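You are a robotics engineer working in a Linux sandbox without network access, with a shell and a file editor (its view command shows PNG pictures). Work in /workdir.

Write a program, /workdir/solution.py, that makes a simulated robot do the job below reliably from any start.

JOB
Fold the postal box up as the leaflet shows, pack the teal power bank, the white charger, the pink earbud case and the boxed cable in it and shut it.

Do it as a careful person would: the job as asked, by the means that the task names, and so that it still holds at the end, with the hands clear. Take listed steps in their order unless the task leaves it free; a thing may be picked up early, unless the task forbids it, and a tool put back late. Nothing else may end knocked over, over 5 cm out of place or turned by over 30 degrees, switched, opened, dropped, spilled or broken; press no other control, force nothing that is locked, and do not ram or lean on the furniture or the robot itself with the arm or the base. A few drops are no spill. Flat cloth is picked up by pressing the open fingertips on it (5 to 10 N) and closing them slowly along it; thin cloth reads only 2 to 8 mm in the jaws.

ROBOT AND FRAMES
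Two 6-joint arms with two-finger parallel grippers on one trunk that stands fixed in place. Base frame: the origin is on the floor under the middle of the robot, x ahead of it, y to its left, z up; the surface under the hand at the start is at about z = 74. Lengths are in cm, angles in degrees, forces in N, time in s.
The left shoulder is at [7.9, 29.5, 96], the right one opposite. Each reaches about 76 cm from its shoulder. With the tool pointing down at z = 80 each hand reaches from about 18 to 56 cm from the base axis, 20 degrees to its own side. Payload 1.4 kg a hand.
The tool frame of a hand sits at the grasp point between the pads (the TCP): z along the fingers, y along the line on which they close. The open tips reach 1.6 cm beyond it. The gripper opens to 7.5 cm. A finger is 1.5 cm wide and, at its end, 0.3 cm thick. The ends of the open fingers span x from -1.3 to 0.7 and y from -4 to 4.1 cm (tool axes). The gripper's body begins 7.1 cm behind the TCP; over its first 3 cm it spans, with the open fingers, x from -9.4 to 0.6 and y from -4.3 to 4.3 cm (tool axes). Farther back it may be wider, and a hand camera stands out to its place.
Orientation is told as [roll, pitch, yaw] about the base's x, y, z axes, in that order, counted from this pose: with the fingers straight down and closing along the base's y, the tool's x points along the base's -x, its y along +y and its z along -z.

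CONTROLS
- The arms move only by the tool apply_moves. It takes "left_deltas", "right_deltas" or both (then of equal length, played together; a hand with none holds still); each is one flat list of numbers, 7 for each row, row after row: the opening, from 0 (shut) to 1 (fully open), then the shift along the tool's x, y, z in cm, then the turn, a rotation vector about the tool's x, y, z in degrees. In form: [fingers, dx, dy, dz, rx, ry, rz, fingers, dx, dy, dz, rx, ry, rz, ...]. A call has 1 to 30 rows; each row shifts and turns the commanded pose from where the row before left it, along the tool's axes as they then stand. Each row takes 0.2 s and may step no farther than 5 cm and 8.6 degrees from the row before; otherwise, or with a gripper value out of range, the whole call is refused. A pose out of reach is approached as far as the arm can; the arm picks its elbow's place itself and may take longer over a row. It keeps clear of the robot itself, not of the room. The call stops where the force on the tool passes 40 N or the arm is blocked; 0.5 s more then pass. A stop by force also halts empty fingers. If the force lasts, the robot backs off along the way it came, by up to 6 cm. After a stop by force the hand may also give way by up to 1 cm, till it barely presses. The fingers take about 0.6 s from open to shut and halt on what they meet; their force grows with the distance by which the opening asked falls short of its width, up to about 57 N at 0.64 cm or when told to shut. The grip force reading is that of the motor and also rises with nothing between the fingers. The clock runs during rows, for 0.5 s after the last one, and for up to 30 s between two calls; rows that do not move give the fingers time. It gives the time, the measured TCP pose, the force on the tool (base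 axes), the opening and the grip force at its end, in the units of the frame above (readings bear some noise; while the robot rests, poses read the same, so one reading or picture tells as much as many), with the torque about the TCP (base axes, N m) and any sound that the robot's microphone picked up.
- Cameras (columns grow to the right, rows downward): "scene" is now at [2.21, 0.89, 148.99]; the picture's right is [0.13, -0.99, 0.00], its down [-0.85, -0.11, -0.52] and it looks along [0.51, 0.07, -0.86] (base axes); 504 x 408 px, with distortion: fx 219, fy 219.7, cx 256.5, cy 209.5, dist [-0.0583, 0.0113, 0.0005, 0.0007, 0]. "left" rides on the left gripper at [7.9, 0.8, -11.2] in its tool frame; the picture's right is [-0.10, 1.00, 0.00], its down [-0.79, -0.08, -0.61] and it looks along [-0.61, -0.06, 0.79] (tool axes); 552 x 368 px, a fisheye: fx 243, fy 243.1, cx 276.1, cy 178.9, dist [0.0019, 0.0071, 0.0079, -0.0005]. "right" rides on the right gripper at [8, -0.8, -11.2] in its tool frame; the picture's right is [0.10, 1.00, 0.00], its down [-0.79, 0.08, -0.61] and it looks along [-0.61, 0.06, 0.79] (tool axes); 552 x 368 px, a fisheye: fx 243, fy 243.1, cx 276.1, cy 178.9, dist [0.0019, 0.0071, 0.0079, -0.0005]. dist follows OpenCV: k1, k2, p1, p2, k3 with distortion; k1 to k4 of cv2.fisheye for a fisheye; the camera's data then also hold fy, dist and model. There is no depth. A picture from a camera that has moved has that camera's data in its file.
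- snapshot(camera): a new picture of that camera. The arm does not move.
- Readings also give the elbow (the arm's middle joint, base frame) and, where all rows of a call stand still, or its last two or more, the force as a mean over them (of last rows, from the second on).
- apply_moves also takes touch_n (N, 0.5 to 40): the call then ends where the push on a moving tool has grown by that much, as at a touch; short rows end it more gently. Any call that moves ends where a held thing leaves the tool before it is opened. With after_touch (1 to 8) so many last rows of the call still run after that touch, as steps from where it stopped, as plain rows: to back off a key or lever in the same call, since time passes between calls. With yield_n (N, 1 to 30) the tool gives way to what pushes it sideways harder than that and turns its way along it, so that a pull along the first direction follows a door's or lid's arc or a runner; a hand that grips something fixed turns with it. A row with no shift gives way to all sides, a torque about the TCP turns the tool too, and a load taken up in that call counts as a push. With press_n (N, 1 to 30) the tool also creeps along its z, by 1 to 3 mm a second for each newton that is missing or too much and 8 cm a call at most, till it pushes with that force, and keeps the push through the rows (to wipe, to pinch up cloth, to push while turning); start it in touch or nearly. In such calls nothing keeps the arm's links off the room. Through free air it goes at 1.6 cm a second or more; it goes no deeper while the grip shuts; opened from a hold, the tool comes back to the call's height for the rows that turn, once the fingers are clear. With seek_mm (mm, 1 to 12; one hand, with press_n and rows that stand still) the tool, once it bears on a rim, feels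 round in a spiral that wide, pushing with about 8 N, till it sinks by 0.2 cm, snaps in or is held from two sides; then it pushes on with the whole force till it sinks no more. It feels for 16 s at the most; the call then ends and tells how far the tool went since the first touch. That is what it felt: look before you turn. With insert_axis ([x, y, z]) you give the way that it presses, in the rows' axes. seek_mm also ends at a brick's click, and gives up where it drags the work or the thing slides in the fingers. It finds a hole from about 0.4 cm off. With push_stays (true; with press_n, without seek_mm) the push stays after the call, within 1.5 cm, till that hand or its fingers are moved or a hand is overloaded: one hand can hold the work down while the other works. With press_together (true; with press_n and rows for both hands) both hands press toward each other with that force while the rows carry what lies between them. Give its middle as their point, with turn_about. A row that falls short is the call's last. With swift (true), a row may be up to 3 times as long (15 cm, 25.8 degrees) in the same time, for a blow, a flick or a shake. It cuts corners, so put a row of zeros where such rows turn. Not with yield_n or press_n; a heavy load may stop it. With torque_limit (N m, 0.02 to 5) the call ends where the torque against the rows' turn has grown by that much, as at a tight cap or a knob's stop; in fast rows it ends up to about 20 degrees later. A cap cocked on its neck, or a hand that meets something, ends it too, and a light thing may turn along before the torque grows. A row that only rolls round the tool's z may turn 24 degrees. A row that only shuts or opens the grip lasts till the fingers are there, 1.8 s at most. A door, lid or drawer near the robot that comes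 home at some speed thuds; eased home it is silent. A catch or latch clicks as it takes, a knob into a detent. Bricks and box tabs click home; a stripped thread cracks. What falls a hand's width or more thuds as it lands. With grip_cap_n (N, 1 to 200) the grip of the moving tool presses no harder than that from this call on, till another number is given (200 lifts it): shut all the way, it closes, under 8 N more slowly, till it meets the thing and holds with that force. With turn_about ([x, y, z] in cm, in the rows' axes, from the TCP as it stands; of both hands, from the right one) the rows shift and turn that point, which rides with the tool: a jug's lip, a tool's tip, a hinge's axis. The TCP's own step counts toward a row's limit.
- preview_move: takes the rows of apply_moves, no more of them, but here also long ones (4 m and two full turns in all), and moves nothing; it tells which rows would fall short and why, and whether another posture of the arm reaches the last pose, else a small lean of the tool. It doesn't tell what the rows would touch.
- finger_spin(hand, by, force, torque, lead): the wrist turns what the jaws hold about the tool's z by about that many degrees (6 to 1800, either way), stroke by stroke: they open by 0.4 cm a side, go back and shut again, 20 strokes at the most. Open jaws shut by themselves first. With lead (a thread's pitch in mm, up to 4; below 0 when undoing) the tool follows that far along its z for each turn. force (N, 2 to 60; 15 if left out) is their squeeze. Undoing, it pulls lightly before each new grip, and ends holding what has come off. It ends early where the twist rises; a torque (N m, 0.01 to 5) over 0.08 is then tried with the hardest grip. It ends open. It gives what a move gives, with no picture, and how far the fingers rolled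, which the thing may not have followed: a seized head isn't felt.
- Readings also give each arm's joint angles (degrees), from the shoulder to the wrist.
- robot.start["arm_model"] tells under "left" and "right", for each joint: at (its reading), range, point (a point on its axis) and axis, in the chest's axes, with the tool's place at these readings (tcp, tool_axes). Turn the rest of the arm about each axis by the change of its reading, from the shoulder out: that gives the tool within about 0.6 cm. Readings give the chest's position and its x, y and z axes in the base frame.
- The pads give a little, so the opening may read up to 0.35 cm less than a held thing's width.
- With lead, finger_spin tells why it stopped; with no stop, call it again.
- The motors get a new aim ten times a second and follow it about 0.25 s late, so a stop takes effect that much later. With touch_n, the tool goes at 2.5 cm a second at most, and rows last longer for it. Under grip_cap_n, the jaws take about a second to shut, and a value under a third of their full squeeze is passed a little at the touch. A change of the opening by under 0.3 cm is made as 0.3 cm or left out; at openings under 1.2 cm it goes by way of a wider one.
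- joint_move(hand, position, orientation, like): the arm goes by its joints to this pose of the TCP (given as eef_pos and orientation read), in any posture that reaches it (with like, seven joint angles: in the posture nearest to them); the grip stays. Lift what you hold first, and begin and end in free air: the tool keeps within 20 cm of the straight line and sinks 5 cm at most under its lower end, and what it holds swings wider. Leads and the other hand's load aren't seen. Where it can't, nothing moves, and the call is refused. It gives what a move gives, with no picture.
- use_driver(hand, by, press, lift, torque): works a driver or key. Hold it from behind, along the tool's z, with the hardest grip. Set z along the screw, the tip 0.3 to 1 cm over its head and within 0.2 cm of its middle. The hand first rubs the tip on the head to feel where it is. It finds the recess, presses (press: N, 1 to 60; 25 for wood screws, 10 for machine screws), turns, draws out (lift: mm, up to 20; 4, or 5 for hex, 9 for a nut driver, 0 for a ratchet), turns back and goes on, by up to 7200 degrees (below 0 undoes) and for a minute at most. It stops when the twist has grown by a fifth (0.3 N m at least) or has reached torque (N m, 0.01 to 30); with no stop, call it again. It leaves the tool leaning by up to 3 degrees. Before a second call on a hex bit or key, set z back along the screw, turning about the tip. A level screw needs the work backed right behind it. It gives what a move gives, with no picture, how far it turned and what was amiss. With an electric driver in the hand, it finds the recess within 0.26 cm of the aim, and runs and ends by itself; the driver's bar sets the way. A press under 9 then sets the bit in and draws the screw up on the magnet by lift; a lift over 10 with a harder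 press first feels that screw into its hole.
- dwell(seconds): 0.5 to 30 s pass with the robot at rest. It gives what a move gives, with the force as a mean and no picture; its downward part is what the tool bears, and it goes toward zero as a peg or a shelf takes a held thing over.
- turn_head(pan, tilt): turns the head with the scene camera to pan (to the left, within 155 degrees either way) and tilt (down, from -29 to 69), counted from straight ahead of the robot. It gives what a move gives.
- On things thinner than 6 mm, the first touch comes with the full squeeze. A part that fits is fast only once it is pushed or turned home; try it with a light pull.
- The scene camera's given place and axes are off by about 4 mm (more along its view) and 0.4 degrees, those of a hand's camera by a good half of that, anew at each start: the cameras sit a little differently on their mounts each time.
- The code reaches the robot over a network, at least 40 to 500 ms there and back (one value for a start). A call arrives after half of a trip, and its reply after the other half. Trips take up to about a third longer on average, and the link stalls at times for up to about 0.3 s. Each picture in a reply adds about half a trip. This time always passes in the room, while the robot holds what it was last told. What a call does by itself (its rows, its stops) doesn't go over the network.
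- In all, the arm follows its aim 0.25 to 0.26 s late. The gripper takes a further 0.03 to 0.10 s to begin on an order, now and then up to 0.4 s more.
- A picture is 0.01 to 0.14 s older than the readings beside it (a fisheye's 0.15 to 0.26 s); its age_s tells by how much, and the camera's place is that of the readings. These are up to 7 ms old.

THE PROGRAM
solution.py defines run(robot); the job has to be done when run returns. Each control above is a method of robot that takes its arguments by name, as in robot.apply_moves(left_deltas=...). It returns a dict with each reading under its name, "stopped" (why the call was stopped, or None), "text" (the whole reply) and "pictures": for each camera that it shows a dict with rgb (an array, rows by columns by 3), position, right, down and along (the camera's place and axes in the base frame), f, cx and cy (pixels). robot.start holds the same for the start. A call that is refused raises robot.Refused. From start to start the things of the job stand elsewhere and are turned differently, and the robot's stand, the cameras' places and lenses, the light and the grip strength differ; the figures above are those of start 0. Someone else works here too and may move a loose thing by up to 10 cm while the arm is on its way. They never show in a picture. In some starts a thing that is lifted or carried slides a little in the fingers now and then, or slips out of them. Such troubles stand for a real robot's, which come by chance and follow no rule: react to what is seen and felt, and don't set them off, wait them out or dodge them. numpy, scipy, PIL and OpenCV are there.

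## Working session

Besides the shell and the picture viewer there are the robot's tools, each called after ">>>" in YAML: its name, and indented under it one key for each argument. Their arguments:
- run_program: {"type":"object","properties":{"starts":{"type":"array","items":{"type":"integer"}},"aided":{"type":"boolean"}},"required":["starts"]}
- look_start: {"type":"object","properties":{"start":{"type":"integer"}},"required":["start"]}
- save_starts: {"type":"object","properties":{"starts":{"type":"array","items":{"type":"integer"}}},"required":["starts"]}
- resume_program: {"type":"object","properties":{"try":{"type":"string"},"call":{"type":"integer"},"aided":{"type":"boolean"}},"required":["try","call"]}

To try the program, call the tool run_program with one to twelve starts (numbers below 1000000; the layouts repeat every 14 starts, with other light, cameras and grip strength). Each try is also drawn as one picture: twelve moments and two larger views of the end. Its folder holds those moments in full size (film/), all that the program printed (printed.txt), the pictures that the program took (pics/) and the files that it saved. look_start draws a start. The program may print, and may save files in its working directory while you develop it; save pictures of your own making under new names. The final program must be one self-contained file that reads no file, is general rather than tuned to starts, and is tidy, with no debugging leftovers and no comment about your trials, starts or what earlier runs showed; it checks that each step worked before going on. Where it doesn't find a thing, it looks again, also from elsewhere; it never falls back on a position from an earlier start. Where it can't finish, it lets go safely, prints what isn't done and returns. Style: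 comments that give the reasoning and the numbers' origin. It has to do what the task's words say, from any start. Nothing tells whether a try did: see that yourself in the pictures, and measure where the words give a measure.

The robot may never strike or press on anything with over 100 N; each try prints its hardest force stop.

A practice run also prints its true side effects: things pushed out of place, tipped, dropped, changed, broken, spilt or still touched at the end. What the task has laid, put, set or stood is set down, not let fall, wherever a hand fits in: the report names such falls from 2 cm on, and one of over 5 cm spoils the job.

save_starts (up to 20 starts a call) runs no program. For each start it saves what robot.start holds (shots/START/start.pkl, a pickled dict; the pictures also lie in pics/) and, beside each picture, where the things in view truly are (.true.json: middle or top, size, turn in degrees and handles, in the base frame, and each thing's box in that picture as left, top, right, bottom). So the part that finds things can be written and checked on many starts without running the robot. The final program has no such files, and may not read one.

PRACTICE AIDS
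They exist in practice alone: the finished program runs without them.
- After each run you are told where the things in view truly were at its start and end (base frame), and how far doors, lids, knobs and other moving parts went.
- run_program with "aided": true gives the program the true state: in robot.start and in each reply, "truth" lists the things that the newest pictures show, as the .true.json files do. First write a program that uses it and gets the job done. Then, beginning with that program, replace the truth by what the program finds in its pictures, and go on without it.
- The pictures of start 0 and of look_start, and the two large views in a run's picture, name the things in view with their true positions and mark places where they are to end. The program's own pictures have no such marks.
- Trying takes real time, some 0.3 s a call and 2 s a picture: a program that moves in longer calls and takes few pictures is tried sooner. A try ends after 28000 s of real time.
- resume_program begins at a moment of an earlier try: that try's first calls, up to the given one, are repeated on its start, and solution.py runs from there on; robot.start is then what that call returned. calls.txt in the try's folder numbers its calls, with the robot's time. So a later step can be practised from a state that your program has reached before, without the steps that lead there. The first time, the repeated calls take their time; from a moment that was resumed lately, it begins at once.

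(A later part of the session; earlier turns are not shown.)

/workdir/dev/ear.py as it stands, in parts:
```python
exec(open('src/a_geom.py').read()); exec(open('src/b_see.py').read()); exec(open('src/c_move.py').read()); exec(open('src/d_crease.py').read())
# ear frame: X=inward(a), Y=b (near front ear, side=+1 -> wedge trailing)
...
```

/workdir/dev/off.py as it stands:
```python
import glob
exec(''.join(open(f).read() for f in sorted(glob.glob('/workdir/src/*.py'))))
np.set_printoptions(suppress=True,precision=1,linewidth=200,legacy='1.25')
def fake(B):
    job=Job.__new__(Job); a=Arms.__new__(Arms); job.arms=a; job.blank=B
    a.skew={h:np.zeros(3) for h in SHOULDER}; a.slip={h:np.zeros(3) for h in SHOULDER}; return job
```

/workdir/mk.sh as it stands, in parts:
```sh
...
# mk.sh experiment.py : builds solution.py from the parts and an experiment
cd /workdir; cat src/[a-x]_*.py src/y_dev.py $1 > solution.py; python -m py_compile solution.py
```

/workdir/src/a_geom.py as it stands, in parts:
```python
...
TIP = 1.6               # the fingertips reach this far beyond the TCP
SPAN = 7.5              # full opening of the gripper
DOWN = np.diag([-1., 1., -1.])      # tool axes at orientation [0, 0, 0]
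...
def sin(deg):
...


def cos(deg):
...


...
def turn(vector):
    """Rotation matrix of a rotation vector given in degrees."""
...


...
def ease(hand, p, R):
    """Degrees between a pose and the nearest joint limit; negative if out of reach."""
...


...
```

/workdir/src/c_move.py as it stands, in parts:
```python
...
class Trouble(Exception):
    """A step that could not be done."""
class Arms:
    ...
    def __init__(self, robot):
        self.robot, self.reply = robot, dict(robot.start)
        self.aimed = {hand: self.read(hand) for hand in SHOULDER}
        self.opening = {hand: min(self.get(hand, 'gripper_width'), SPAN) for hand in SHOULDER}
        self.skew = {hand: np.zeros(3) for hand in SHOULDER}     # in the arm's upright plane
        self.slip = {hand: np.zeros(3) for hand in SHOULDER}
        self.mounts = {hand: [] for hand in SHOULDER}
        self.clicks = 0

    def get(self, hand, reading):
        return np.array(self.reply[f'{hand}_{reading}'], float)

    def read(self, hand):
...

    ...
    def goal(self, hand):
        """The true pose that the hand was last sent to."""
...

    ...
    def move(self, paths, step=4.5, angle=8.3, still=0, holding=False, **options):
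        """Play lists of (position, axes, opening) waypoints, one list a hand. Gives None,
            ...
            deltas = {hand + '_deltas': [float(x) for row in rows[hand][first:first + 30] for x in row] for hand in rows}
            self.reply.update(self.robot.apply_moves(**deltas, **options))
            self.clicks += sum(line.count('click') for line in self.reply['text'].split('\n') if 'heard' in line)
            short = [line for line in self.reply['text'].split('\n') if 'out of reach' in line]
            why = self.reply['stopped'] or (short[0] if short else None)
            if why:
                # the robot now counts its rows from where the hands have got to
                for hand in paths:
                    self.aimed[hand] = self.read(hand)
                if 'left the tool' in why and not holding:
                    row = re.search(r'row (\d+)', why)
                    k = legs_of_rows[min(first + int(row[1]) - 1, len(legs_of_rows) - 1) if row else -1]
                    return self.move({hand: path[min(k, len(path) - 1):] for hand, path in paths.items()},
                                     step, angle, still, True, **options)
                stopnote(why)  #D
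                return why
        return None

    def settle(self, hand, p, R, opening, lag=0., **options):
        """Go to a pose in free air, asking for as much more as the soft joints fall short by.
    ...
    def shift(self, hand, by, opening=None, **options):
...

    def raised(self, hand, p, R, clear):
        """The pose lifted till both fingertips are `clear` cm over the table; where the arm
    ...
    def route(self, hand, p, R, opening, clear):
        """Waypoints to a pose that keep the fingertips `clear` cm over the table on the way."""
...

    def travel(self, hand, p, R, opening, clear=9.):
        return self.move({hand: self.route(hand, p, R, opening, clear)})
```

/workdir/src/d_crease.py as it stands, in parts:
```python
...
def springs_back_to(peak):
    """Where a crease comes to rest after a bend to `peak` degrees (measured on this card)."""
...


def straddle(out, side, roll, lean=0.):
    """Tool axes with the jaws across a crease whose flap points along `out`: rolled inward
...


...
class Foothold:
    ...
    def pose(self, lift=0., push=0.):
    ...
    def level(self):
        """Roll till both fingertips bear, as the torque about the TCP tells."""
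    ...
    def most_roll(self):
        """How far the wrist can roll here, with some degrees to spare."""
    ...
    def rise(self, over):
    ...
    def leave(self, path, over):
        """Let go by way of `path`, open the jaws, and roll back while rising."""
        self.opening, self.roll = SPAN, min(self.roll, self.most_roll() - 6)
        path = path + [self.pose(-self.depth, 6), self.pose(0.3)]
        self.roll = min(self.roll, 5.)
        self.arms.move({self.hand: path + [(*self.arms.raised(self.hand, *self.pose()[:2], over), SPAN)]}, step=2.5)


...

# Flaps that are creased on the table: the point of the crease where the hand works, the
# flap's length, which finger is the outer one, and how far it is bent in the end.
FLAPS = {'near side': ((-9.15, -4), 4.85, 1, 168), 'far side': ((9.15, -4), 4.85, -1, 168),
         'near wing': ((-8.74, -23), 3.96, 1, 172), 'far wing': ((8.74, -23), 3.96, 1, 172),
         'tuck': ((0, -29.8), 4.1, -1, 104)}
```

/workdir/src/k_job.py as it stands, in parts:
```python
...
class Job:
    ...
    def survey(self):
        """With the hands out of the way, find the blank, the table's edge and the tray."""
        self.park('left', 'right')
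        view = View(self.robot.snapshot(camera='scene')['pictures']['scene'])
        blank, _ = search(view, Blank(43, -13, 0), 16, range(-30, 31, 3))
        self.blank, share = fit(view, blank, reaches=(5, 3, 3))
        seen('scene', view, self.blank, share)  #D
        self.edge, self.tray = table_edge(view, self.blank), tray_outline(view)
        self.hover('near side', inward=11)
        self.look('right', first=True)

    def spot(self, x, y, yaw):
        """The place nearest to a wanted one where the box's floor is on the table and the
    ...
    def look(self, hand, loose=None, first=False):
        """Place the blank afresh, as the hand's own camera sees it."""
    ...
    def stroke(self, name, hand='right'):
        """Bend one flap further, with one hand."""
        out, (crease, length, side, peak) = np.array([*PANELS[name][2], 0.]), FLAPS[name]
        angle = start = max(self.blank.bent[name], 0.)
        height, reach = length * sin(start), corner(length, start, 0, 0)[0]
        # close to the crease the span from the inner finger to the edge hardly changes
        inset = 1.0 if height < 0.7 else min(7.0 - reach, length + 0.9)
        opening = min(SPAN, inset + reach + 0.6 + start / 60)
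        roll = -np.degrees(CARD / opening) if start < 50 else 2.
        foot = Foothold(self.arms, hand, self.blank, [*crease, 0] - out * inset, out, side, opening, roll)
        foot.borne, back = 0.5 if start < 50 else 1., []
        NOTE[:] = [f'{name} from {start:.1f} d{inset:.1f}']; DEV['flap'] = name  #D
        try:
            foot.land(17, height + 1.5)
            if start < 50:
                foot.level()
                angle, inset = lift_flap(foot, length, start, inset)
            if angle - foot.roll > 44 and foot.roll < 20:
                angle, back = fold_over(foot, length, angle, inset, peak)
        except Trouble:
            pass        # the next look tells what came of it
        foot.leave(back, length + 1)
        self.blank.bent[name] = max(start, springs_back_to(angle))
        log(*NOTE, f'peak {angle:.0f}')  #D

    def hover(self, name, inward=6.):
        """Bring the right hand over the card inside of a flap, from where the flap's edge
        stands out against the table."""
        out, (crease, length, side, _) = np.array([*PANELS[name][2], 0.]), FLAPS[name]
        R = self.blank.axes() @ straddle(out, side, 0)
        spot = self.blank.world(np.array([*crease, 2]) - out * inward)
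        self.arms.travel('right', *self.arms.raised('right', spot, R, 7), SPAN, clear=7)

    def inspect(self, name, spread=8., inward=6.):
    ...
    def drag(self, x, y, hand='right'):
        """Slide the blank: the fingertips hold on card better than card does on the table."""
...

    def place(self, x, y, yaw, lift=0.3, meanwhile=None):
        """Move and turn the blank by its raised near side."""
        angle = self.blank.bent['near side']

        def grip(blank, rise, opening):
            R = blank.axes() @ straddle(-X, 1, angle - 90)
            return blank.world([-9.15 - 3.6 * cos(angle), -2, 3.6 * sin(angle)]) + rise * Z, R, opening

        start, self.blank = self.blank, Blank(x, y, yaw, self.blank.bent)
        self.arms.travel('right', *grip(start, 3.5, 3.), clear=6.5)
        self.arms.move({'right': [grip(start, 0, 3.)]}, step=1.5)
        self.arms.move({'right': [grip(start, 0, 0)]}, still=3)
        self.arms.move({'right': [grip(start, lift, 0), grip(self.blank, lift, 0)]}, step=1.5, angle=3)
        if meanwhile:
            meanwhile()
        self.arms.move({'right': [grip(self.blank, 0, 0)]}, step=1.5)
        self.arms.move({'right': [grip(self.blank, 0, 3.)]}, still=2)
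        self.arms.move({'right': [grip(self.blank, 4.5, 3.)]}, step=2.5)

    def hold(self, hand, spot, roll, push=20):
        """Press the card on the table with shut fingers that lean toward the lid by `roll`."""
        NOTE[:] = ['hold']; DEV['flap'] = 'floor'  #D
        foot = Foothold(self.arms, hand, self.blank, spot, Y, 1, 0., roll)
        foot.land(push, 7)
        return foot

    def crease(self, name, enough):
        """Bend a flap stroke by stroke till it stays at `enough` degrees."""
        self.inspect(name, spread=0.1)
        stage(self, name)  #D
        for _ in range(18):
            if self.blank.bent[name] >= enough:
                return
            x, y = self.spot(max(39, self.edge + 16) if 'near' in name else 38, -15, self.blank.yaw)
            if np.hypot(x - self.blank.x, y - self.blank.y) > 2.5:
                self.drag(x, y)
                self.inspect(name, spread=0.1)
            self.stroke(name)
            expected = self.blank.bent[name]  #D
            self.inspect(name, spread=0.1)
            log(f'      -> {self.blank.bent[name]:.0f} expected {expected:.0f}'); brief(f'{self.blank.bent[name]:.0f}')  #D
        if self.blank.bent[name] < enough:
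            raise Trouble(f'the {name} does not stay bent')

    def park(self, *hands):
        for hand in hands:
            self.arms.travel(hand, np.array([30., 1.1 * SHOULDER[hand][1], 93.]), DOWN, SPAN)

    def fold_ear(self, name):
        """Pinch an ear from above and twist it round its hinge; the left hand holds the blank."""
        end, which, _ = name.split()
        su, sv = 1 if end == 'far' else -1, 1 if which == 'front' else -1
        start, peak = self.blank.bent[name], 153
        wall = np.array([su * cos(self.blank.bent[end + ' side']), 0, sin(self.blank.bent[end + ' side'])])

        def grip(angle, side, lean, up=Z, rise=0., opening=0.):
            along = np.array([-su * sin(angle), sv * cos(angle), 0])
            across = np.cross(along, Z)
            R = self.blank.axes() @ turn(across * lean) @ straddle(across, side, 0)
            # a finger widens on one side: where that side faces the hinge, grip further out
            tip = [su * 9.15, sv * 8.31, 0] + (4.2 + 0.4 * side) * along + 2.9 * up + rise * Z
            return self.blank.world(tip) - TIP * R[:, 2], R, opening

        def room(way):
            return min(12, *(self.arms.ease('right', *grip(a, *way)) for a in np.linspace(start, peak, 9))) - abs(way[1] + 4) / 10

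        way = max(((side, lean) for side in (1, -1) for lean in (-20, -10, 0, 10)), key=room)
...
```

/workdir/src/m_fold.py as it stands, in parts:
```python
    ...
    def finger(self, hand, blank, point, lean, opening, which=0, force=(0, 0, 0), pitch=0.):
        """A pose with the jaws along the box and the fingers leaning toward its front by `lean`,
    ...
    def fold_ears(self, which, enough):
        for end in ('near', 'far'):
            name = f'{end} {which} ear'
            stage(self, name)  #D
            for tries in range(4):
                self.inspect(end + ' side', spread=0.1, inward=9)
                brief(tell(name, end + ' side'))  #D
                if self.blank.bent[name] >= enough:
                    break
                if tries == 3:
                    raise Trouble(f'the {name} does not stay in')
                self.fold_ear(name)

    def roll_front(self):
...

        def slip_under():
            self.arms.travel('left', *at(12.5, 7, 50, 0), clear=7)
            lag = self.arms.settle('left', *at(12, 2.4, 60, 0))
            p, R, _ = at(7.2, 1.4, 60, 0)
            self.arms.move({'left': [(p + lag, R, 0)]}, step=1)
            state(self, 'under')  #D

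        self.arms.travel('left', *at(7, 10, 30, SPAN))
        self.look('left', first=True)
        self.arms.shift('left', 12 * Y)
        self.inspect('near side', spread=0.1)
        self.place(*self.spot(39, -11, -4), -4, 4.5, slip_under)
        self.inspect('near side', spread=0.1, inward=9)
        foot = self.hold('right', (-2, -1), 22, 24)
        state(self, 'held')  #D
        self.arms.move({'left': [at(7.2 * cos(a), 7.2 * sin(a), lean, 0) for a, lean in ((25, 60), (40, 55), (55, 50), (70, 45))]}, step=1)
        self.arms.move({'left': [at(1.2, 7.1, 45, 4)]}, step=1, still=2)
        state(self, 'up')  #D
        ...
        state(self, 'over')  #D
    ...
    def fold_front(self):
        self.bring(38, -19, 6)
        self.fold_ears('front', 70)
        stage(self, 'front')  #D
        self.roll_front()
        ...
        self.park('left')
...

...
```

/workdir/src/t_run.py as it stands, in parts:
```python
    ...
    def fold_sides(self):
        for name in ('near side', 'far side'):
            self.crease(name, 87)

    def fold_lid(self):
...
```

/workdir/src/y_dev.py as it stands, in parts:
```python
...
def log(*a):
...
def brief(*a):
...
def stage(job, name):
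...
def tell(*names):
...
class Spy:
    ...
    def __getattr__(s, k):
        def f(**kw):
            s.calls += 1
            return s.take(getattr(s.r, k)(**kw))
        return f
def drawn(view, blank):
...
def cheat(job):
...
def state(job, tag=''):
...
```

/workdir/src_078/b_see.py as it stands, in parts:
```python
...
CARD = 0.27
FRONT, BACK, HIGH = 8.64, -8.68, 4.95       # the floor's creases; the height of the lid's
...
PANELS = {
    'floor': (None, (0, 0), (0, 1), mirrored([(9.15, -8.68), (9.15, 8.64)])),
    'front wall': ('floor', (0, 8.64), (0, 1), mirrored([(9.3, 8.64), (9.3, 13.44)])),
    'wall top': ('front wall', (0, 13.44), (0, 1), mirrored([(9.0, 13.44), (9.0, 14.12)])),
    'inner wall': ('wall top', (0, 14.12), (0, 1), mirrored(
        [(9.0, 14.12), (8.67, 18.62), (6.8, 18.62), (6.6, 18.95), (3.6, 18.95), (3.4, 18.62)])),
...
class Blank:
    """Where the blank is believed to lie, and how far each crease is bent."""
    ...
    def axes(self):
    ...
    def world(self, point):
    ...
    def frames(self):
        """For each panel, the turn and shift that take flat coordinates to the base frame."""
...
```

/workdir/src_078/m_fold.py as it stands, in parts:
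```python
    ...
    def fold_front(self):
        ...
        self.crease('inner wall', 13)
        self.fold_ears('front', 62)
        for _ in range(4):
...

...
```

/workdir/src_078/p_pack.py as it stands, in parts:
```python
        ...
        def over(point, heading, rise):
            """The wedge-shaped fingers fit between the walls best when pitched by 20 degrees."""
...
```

```bash
cd /workdir && cat > tmp/sw.py <<'E'
exec(open('/workdir/dev/off.py').read())
import itertools
def wing(b, su, back, a, side, lean, r=2.7):
    B=Blank(b.x,b.y,b.yaw,{**b.bent,'back wall':back,'near wing':a,'far wing':a})
    F,t=B.frames()['far wing' if su>0 else 'near wing']
    tip=F@[su*(8.74+r),-26.2,CARD/2]+t
    z=F@[-su*sin(lean),cos(lean),0]; y=side*F[:,2]
    R=np.c_[np.cross(y,z),y,z]
    return tip-TIP*z,R
def lefthold(b):
    R=b.axes()@straddle(Y,1,0); return ease('left',b.world([-3,FRONT-.4,4.5]),R)
for su in (-1,1):
  res=[]
  for x,y,yaw in itertools.product((39,),(-6,-10,-14),(-20,-10,0,10,20,30)):
    b=Blank(x,y,yaw)
    for side in (1,-1):
      for lean in (0,20,40):
        ps={bk:[wing(b,su,bk,a,side,lean) for a in range(0,151,15)] for bk in (30,45,60,75)}
        e={bk:np.array([ease('right',*p) for p in ps[bk]]) for bk in ps}
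        best=np.max(list(e.values()),axis=0)
        xin=ps[45][0][1][0,0]*su<0 if lean==0 else (side*su>0)
        res.append((round(min(e[45][0],best.min())),round(e[45].min()),(x,y,yaw),side,lean,round(lefthold(b)), 'wedge out' if side*su>0 else 'wedge in', e[45].round().astype(int).tolist()))
  for k in ('wedge out','wedge in'):
    for r in sorted([r for r in res if r[6]==k])[::-1][:6]: print(su,r)
b=Blank(39,-10,0); print(wing(b,1,45,0,1,0)[1], wing(b,-1,45,0,-1,0)[1])
E
python tmp/sw.py
```

```text
-1 (0, -49, (39, -14, -10), -1, 40, 22, 'wedge out', [0, -49, -23, 6, 22, 33, 31, 23, 15, 7, 0])
-1 (-2, -42, (39, -14, -20), -1, 20, 16, 'wedge out', [-2, -42, -33, -1, 18, 28, 32, 29, 26, 22, 19])
-1 (-3, -3, (39, -14, -20), -1, 40, 16, 'wedge out', [-3, 2, 6, 13, 21, 30, 31, 25, 19, 13, 7])
-1 (-4, -4, (39, -6, -20), -1, 40, 33, 'wedge out', [-4, 4, 12, 20, 29, 37, 34, 28, 23, 18, 14])
-1 (-5, -5, (39, -10, -20), -1, 40, 26, 'wedge out', [-5, 1, 8, 16, 24, 33, 32, 27, 21, 16, 11])
-1 (-7, -58, (39, -14, -10), -1, 20, 22, 'wedge out', [-7, -35, -58, -29, -7, 10, 24, 24, 20, 15, 11])
-1 (27, 5, (39, -14, -20), 1, 0, 16, 'wedge in', [30, 31, 31, 31, 31, 31, 31, 30, 30, 21, 5])
-1 (25, 2, (39, -10, -10), 1, 0, 30, 'wedge in', [30, 31, 31, 31, 31, 31, 31, 30, 30, 18, 2])
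-1 (23, -8, (39, -10, -20), 1, 0, 26, 'wedge in', [27, 27, 27, 26, 26, 25, 24, 23, 23, 8, -8])
-1 (21, 1, (39, -6, 0), 1, 0, 38, 'wedge in', [28, 28, 28, 28, 29, 29, 29, 29, 29, 17, 1])
-1 (19, -2, (39, -14, -20), 1, 20, 16, 'wedge in', [20, 20, 21, 22, 25, 28, 31, 28, 20, 9, -2])
-1 (18, -10, (39, -6, -10), 1, 0, 36, 'wedge in', [36, 36, 36, 35, 34, 34, 33, 32, 21, 6, -10])
1 (6, -24, (39, -6, -20), 1, 0, 33, 'wedge out', [39, 39, 39, 40, 41, 43, 40, 26, 10, -7, -24])
1 (2, -1, (39, -6, -20), 1, 20, 33, 'wedge out', [2, 5, 9, 15, 22, 30, 38, 39, 27, 14, -1])
1 (-1, -36, (39, -10, -20), 1, 0, 26, 'wedge out', [30, 31, 31, 32, 33, 35, 31, 16, -1, -18, -36])
1 (-4, -14, (39, -6, -10), 1, 20, 36, 'wedge out', [-4, -1, -11, 0, 10, 20, 30, 28, 15, 1, -14])
1 (-6, -11, (39, -10, -20), 1, 20, 26, 'wedge out', [-6, -2, 3, 10, 18, 26, 34, 31, 18, 4, -11])
1 (-6, -37, (39, -6, -10), 1, 0, 36, 'wedge out', [23, 23, 24, 26, 27, 29, 29, 14, -3, -20, -37])
1 (-9, -26, (39, -6, -10), -1, 40, 36, 'wedge in', [-4, -1, -26, -12, 1, 12, 21, 32, 43, 46, 38])
1 (-10, -16, (39, -14, 0), -1, 20, 26, 'wedge in', [-10, -6, -1, -16, -6, 4, 13, 21, 27, 33, 36])
1 (-10, -24, (39, -6, 20), -1, 0, 42, 'wedge in', [-9, -10, -11, -13, -15, -17, -18, -20, -22, -23, -24])
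1 (-10, -33, (39, -10, -10), -1, 40, 30, 'wedge in', [-10, -6, -33, -16, -1, 12, 26, 39, 50, 49, 41])
1 (-11, -30, (39, -10, 0), -1, 20, 33, 'wedge in', [-2, -30, -18, -9, 0, 9, 18, 26, 33, 39, 43])
1 (-15, -28, (39, -10, 20), -1, 0, 37, 'wedge in', [-14, -15, -16, -17, -19, -21, -23, -25, -26, -27, -28])
[[-1.   0.   0. ]
 [ 0.   0.7  0.7]
 [ 0.   0.7 -0.7]] [[ 1.  -0.   0. ]
 [-0.  -0.7  0.7]
 [ 0.  -0.7 -0.7]]
```

```bash
cd /workdir && python - <<'E'
p='src/c_move.py'; s=open(p).read()
s=s.replace("        self.clicks = 0\n\n    def get","        self.clicks, self.adrift = 0, set()\n\n    def get")
s=s.replace("""                    self.aimed[hand] = self.read(hand)
""","""                    self.aimed[hand] = self.read(hand)
                self.adrift.update(paths)
""")
s=s.replace("""    def travel(self, hand, p, R, opening, clear=9.):
        return self.move({hand: self.route(hand, p, R, opening, clear)})
""","""    def travel(self, hand, p, R, opening, clear=9.):
        if hand in self.adrift:
            # After a stop under load the robot's aim differs from the reading by up to 1 cm.
            # A joint move, in free air, names the aim outright.
            self.move({hand: [(*self.raised(hand, *self.goal(hand), clear), None)]})
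            self.adrift.discard(hand)
            position, axes = self.aimed[hand] = self.read(hand)
            try:
                self.reply.update(self.robot.joint_move(
                    hand=hand, position=position.tolist(),
                    orientation=Rotation.from_matrix(axes @ DOWN).as_euler('xyz', degrees=True).tolist()))
            except self.robot.Refused:
                pass
        return self.move({hand: self.route(hand, p, R, opening, clear)})
""")
open(p,'w').write(s)

p='src/d_crease.py'; s=open(p).read()
s=s.replace("""        self.opening, self.roll = SPAN, min(self.roll, self.most_roll() - 6)
        path = path + [self.pose(-self.depth, 6), self.pose(0.3)]
""","""        self.roll = min(self.roll, self.most_roll() - 6)
        # the jaws answer sooner than the arm: opened under load they would dig into the table
        path = path + [self.pose(0.2 - self.depth)]
        self.opening = SPAN
        path += [self.pose(0.3 + sin(max(self.roll, 0)) / 2)]
""")
s=s[:s.index("# Flaps that are creased on the table")]+'''# The side walls: the point of the crease where the hand works, and which finger is the outer
# one. Their creases go no further than about 138 degrees.
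SIDES = {'near side': ((-9.15, -4), 1), 'far side': ((9.15, -4), -1)}
WALL, SIDE_PEAK = 4.85, 142

# Flaps that are pinched by their faces and twisted: where the fingertips go, and the way the
# fingers point at no lean. Then the grips: whether the fingers' widening side faces away from
# the crease (1) or toward it (-1), the leans toward the crease, and the bend at which the
# inner finger is caught between the flap and its neighbour.
TWISTS = {'tuck': ((0, -31.7), (1, 0), [(side, range(50, 131, 20), 100) for side in (1, -1)])}
for _end, _s in (('near', -1), ('far', 1)):
    for _which, _v in (('front', 1), ('back', -1)):
        TWISTS[f'{_end} {_which} ear'] = ((_s * 12.05, _v * 12.6), (-_s, 0), [(1, (-20, -10, 0, 10), 153), (-1, (0, 10, 20), 148)])
    TWISTS[_end + ' wing'] = ((_s * 11.5, -26.2), (0, 1), [(1, (0, 10, 20, 30, 40), 151), (-1, (30, 40), 118)])
'''
open(p,'w').write(s)

p='src/k_job.py'; s=open(p).read()
s=s.replace("out, (crease, length, side, peak) = np.array([*PANELS[name][2], 0.]), FLAPS[name]","out, (crease, side), length, peak = np.array([*PANELS[name][2], 0.]), SIDES[name], WALL, SIDE_PEAK")
s=s.replace("out, (crease, length, side, _) = np.array([*PANELS[name][2], 0.]), FLAPS[name]","out, (crease, side) = np.array([*PANELS[name][2], 0.]), SIDES[name]")
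s=s.replace("            if start < 50:\n                foot.level()\n","            if start < 25:\n                foot.level()\n            if start < 50:\n")
s=s.replace("        self.hover('near side', inward=11)","        self.hover('far side', inward=8)")
old=s[s.index("    def place("):s.index("    def hold(")]
new='''    def place(self, x, y, yaw, lift=0.3, meanwhile=None, wall='near side'):
        """Move and turn the blank by a raised side wall."""
        angle, (crease, side), out = self.blank.bent[wall], SIDES[wall], np.array([*PANELS[wall][2], 0.])
        # where the hand can't lean as far as the wall, the jaws bend it upright
        roll = max(angle - 90, -8 if wall == 'far side' else -20)

        def grip(blank, rise, opening):
            R = blank.axes() @ straddle(out, side, roll)
            return blank.world([crease[0], -2, rise] + 3.6 * (out * cos(angle) + Z * sin(angle))), R, opening

        start, self.blank = self.blank, Blank(x, y, yaw, self.blank.bent)
        self.arms.travel('right', *grip(start, 3.5, 3.5), clear=6.5)
        self.arms.move({'right': [grip(start, 0, 3.5)]}, step=1.5)
        self.arms.move({'right': [grip(start, 0, 0)]}, still=3)
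        self.arms.move({'right': [grip(start, lift, 0), grip(self.blank, lift, 0)]}, step=1.5, angle=3)
        if meanwhile:
            meanwhile()
        self.arms.move({'right': [grip(self.blank, 0, 0)]}, step=1.5)
        self.arms.move({'right': [grip(self.blank, 0, 3.5)]}, still=2)
        self.arms.move({'right': [grip(self.blank, 4.5, 3.5)]}, step=2.5)

'''
s=s.replace(old,new)
old=s[s.index("    def crease("):s.index("    def park(")]
new='''    def crease(self, name, enough):
        """Bend a side wall stroke by stroke till it stays at `enough` degrees."""
        self.inspect(name, spread=0.1)
        stage(self, name)  #D
        for n in range(12):
            if self.blank.bent[name] >= enough:
                return
            x, y = self.spot(39, -15, self.blank.yaw)
            if np.hypot(x - self.blank.x, y - self.blank.y) > (2.5 if self.blank.bent[name] < 35 else 5):
                self.drag(x, y)
                self.inspect(name, spread=0.1)
            before = self.blank.bent[name]  #D
            self.stroke(name)
            self.inspect(name, spread=0.1)
            log(f'      -> {self.blank.bent[name]:.0f}'); brief(f'{self.blank.bent[name]:.0f}')  #D
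            if n > 7 or before > 70 and self.blank.bent[name] > 70: break  #D
        if self.blank.bent[name] < 70:
            raise Trouble(f'the {name} does not stay bent')

    def sweep_near_side(self):
        """The right hand sets the near side down on the left fingertips and then holds the
        floor, while the left hand swings that side up and over."""
        def at(angle, radius=3.4, rise=0.):
            # from this slant the fingers pass behind the ear, with their widening edge along the crease
            R = self.blank.axes() @ turn(Z * 38) @ straddle(Y, 1, -50)
            tip = self.blank.world([-9.15 - radius * cos(angle), 0.5 + 1.2 * (radius - 3.4), radius * sin(angle) + rise])
            return tip - TIP * R[:, 2], R, 0

        def slip_under():
            self.arms.travel('left', *at(0, 7, 6), clear=7)
            lag = self.arms.settle('left', *at(0, 6.3, 2))
            p, R, _ = at(0, 3.2, 1.2)
            self.arms.move({'left': [(p + lag, R, 0)]}, step=1)
            state(self, 'under')  #D

        self.arms.travel('left', *self.finger('left', self.blank, [-5, 9, 9], -25, SPAN))
        self.look('left', first=True)
        self.arms.shift('left', 18 * Y)
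        self.place(*self.spot(42.5, -14, 0), 0, 4.5, slip_under, 'far side')
        foot = self.hold('right', (-0.5, -0.5), 30)
        state(self, 'held')  #D
        self.arms.move({'left': [at(a) for a in range(30, 91, 15)]}, step=0.8)
        state(self, 'up')  #D
        self.arms.move({'left': [at(a, 3.7) for a in (105, 120, 132, 140)]}, step=0.8, still=4)
        state(self, 'over')  #D
        self.arms.move({'left': [at(a) for a in (120, 95, 70, 55)] + [at(45, 8)]}, step=1.2)
        foot.rise(7)
        self.arms.shift('left', 15 * Y + 5 * Z + 5 * X)
        self.blank.bent['near side'] = 75.

'''
s=s.replace(old,new)
old=s[s.index("    def fold_ear("):]
new='''    def twist(self, name, steady=None, hold=None, clear=7.):
        """Pinch a flap by its faces and turn it about its crease, as far as the wrist goes.
        `steady` names other creases' angles to keep meanwhile; `hold` steadies the blank."""
        point, along, grips = TWISTS[name]
        start, out, along = self.blank.bent[name], np.array([*PANELS[name][2], 0.]), np.array([*along, 0.])

        def grip(angle, wide, lean, others=steady, back=0., opening=0.):
            F, t = Blank(self.blank.x, self.blank.y, self.blank.yaw, {**self.blank.bent, **(others or {}), name: angle}).frames()[name]
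            z, x = cos(lean) * along - sin(lean) * out, -wide * (cos(lean) * out + sin(lean) * along)
            return F @ ([*point, CARD / 2] - (TIP + back) * z) + t, F @ np.c_[x, np.cross(z, x), z], opening

        def range_of(wide, lean, peak):
            angles = np.linspace(start, peak, 14)
            room = np.minimum.accumulate([self.arms.ease('right', *grip(start, wide, lean, back=4))]
                                         + [self.arms.ease('right', *grip(a, wide, lean)) for a in angles])[1:]
            return max(zip(angles + np.minimum(room, 15) / 3 - 1000 * (room < 5), angles)) + (wide, lean)

        score, peak, *way = max(range_of(wide, lean, peak) for wide, leans, peak in grips for lean in leans)
        log(name, f'{start:.0f} to {peak:.0f}', way, round(score - peak))  #D
        if DEV.get('dry'): return round(peak), way, round(score - peak)  #D
        if score < start + 20:
            raise Trouble(f'the {name} is out of reach')
        wide = 3.5 if 'ear' in name else 5.5
        self.arms.travel('right', *grip(start, *way, None, 4, wide), clear=clear)
        foot = hold and hold()
        lag = self.arms.settle('right', *grip(start, *way, None, 3, wide))
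        p, R, _ = grip(start, *way, None)
        self.arms.move({'right': [(p + lag, R, wide)]}, step=1.5)
        self.arms.move({'right': [(p + lag, R, 0)]}, still=3)
        self.arms.move({'right': [grip(a, *way) for a in np.arange(peak, start, -8)[::-1]]}, still=3)
        cheat(self); log('  peak', tell(name, PANELS[name][0]), self.arms.get('right', 'ft_force').round())  #D
        rest = self.blank.bent[name] = max(start, springs_back_to(peak))
        self.arms.move({'right': [grip(a, *way) for a in np.arange(rest, peak, 8)[::-1]]})
        self.arms.move({'right': [grip(rest, *way, None, 0, 3.5)]}, still=2)
        self.arms.move({'right': [grip(rest, *way, None, 5, 3.5)]}, step=2.5)
        if foot:
            foot.rise(7)
'''
s=s.replace(old,new)
open(p,'w').write(s)

p='src/m_fold.py'; s=open(p).read()
s=s.replace("                self.fold_ear(name)\n","""                spot = (6 if end == 'near' else -6, 16.5)
                self.twist(name, {end + ' side': 89}, (lambda: self.hold('left', spot, -50)) if which == 'front' else None)
""")
s=s.replace("""        self.arms.travel('left', *at(7, 10, 30, SPAN))
        self.look('left', first=True)
        self.arms.shift('left', 12 * Y)
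        self.inspect('near side', spread=0.1)
""","""        self.arms.travel('left', *at(7, 10, 30, SPAN))
        self.look('left')
        self.arms.shift('left', 12 * Y)
""")
s=s.replace("self.fold_ears('front', 70)","self.fold_ears('front', 62)")
open(p,'w').write(s)
p='src/t_run.py'; s=open(p).read()
s=s.replace("""        for name in ('near side', 'far side'):
            self.crease(name, 87)
""","""        self.crease('far side', 79)
        stage(self, 'sweep')  #D
        self.sweep_near_side()
        cheat(self); brief(tell('near side', 'near front ear', 'far side'))  #D
        self.crease('near side', 79)
""")
open(p,'w').write(s)
p='src/y_dev.py'; s=open(p).read()
s=s.replace("            s.calls += 1\n","            s.calls += 1\n            if s.calls > DEV.get('maxcalls', 9999): brief('MAXCALLS'); raise SystemExit\n")
open(p,'w').write(s)
E
cat > tmp/t.py <<'E'
exec(open('/workdir/dev/off.py').read())
DEV.update(dry=True, loud=False)
import os; os.chdir('/tmp')
for pos in [(38,-19,6),(39,-18,6),(39,-19,10)]:
    j=fake(Blank(*pos)); j.blank.bent.update({'near side':80,'far side':80})
    print(pos,[j.twist(n+' front ear',{n+' side':89}) for n in ('near','far')])
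for pos in [(39,-8,-15),(39,-10,-15),(39,-12,-10),(37,-8,-20),(39,-12,-20)]:
    j=fake(Blank(*pos)); j.blank.bent.update({'near side':90,'far side':90})
    print(pos,[j.twist(n+' back ear') for n in ('near','far')])
    j.blank.bent['back wall']=45
    for n in ('near wing','far wing','tuck'):
        j.blank.bent[n]=0; r=j.twist(n); j.blank.bent[n]=springs_back_to(r[0]); print('    ',n,r,j.twist(n))
E
python tmp/t.py
```

```text
(38, -19, 6) [(153, [1, 10], 5), (148, [-1, 0], 3)]
(39, -18, 6) [(153, [1, 10], 5), (148, [-1, 0], 2)]
(39, -19, 10) [(153, [1, 10], 5), (148, [-1, 0], 4)]
(39, -8, -15) [(68, [-1, 0], 4), (148, [-1, 20], 5)]
     near wing (109, [-1, 30], 2) (151, [1, 30], 5)
     far wing (105, [1, 0], 5) (122, [1, 10], 2)
     tuck (100, [1, 50], 5) (100, [1, 50], 5)
(39, -10, -15) [(68, [-1, 0], 3), (148, [-1, 20], 5)]
     near wing (118, [-1, 30], 3) (151, [1, 20], 5)
     far wing (105, [1, 0], 4) (115, [1, 10], 3)
     tuck (100, [1, 70], 5) (100, [1, 70], 5)
(39, -12, -10) [(153, [1, 10], 5), (148, [-1, 20], 5)]
     near wing (118, [-1, 30], 5) (151, [1, 30], 2)
     far wing (151, [1, 20], -1010) (131, [1, 40], 3)
     tuck (100, [1, 70], 5) (100, [1, 70], 5)
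(37, -8, -20) [(80, [-1, 0], 3), (148, [-1, 10], 5)]
     near wing (151, [1, 40], -1000) (151, [1, 30], 5)
     far wing (128, [1, 10], 2) (151, [1, 40], 2)
     tuck (100, [1, 50], 5) (100, [1, 50], 5)
(39, -12, -20) [(68, [-1, 0], 4), (148, [-1, 20], 5)]
     near wing (118, [-1, 30], 3) (151, [1, 30], 5)
     far wing (105, [1, 0], 4) (115, [1, 10], 3)
     tuck (100, [1, 50], 5) (100, [1, 50], 5)
```

```bash
cd /workdir && ls && wc -l src/* && cat mk.sh rs.sh && cat tmp/e.py tmp/full.py
```

```text
__pycache__
dev
mk.sh
pics
rs.sh
runs
shots
solution.py
src
src_078
start0
tmp
  107 src/a_geom.py
  316 src/b_see.py
  164 src/c_move.py
  205 src/d_crease.py
  215 src/k_job.py
  165 src/m_fold.py
   61 src/p_pack.py
   23 src/t_run.py
  129 src/y_dev.py
 1385 total
#!/bin/bash
# mk.sh experiment.py : builds solution.py from the parts and an experiment
cd /workdir; cat src/[a-x]_*.py src/y_dev.py $1 > solution.py; python -m py_compile solution.py
#!/bin/bash
# rs.sh runs/NNN_startS call : builds solution.py from tmp/e.py with the saved state of that try
cd /workdir; python - "$1" "$2" <<'P'
import sys,json
S=[json.loads(l) for l in open(sys.argv[1]+'/states.txt')]; c=int(sys.argv[2])
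S=[d for d in S if d['calls']<=c][-1:]
open('tmp/r.py','w').write(f'STATES = {S}\nCALL = {c}\n'+open('tmp/e.py').read())
P
./mk.sh tmp/r.py
def run(robot):
    DEV.update(loud=True, steps=False, quiet=True, maxstops=6)
    job = Job(Spy(robot)); a = job.arms; r = job.robot
    P = np.array([36., -16, 84]); R = DOWN @ turn(Z * 60)
    def lag(tag):
        out = []
        for d in (X + Z, -X - Z, Y, -Y):
            a.move({'right': [(P + 3 * d, R, 7.5), (P, R, 7.5)]}, still=2)
            p, S = a.read('right'); out.append([*(p - P), *turn_of(S @ R.T)])
        print(tag, np.mean(out, 0).round(2), np.ptp(out, axis=0).round(2))
    lag('start')
    print(r.preview_move(right_deltas=[1, 0, 0, 1, 0, 0, 0])['text'][:400])
    for Q in (P + [4, -3, 3], P + [4, -3, 3]):
        a.move({'right': [(Q + [0.5, 0.5, 0.5], R, 7.5)]})
        a.reply.update(r.joint_move(hand='right', position=Q.tolist(), orientation=Rotation.from_matrix(R @ DOWN).as_euler('xyz', degrees=True).tolist()))
        print(a.reply['text'][:200].replace('\n', ' | '))
        print('after jm', (a.read('right')[0] - Q).round(2), turn_of(a.read('right')[1] @ R.T).round(2), a.reply['clock'])
        a.aimed['right'] = Q, R
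        lag('jm')
    a.move({'right': [(np.array([36, -16, 73.5]), R, 7.5)]}, step=0.5); print(a.reply['text'][:500])
    a.move({'right': [(P, R, 7.5)]}); lag('after stop')
    a.reply.update(r.joint_move(hand='right', position=P.tolist(), orientation=Rotation.from_matrix(R @ DOWN).as_euler('xyz', degrees=True).tolist()))
    lag('jm')
def run(robot):
    DEV.update(loud=False, steps=False, quiet=False, maxstops=6)
    job = Job(Spy(robot))
    try:
        job.survey(); brief(f'edge {job.edge}')
        job.fold_sides(); job.fold_front(); job.fold_lid(); job.fold_back(); job.pack()
        stage(job, 'shut'); job.shut(); job.park('left', 'right'); lidstate(job); brief(tell('back wall', 'lid', 'tuck'))
    except Trouble as e:
        brief('TROUBLE', e)
```

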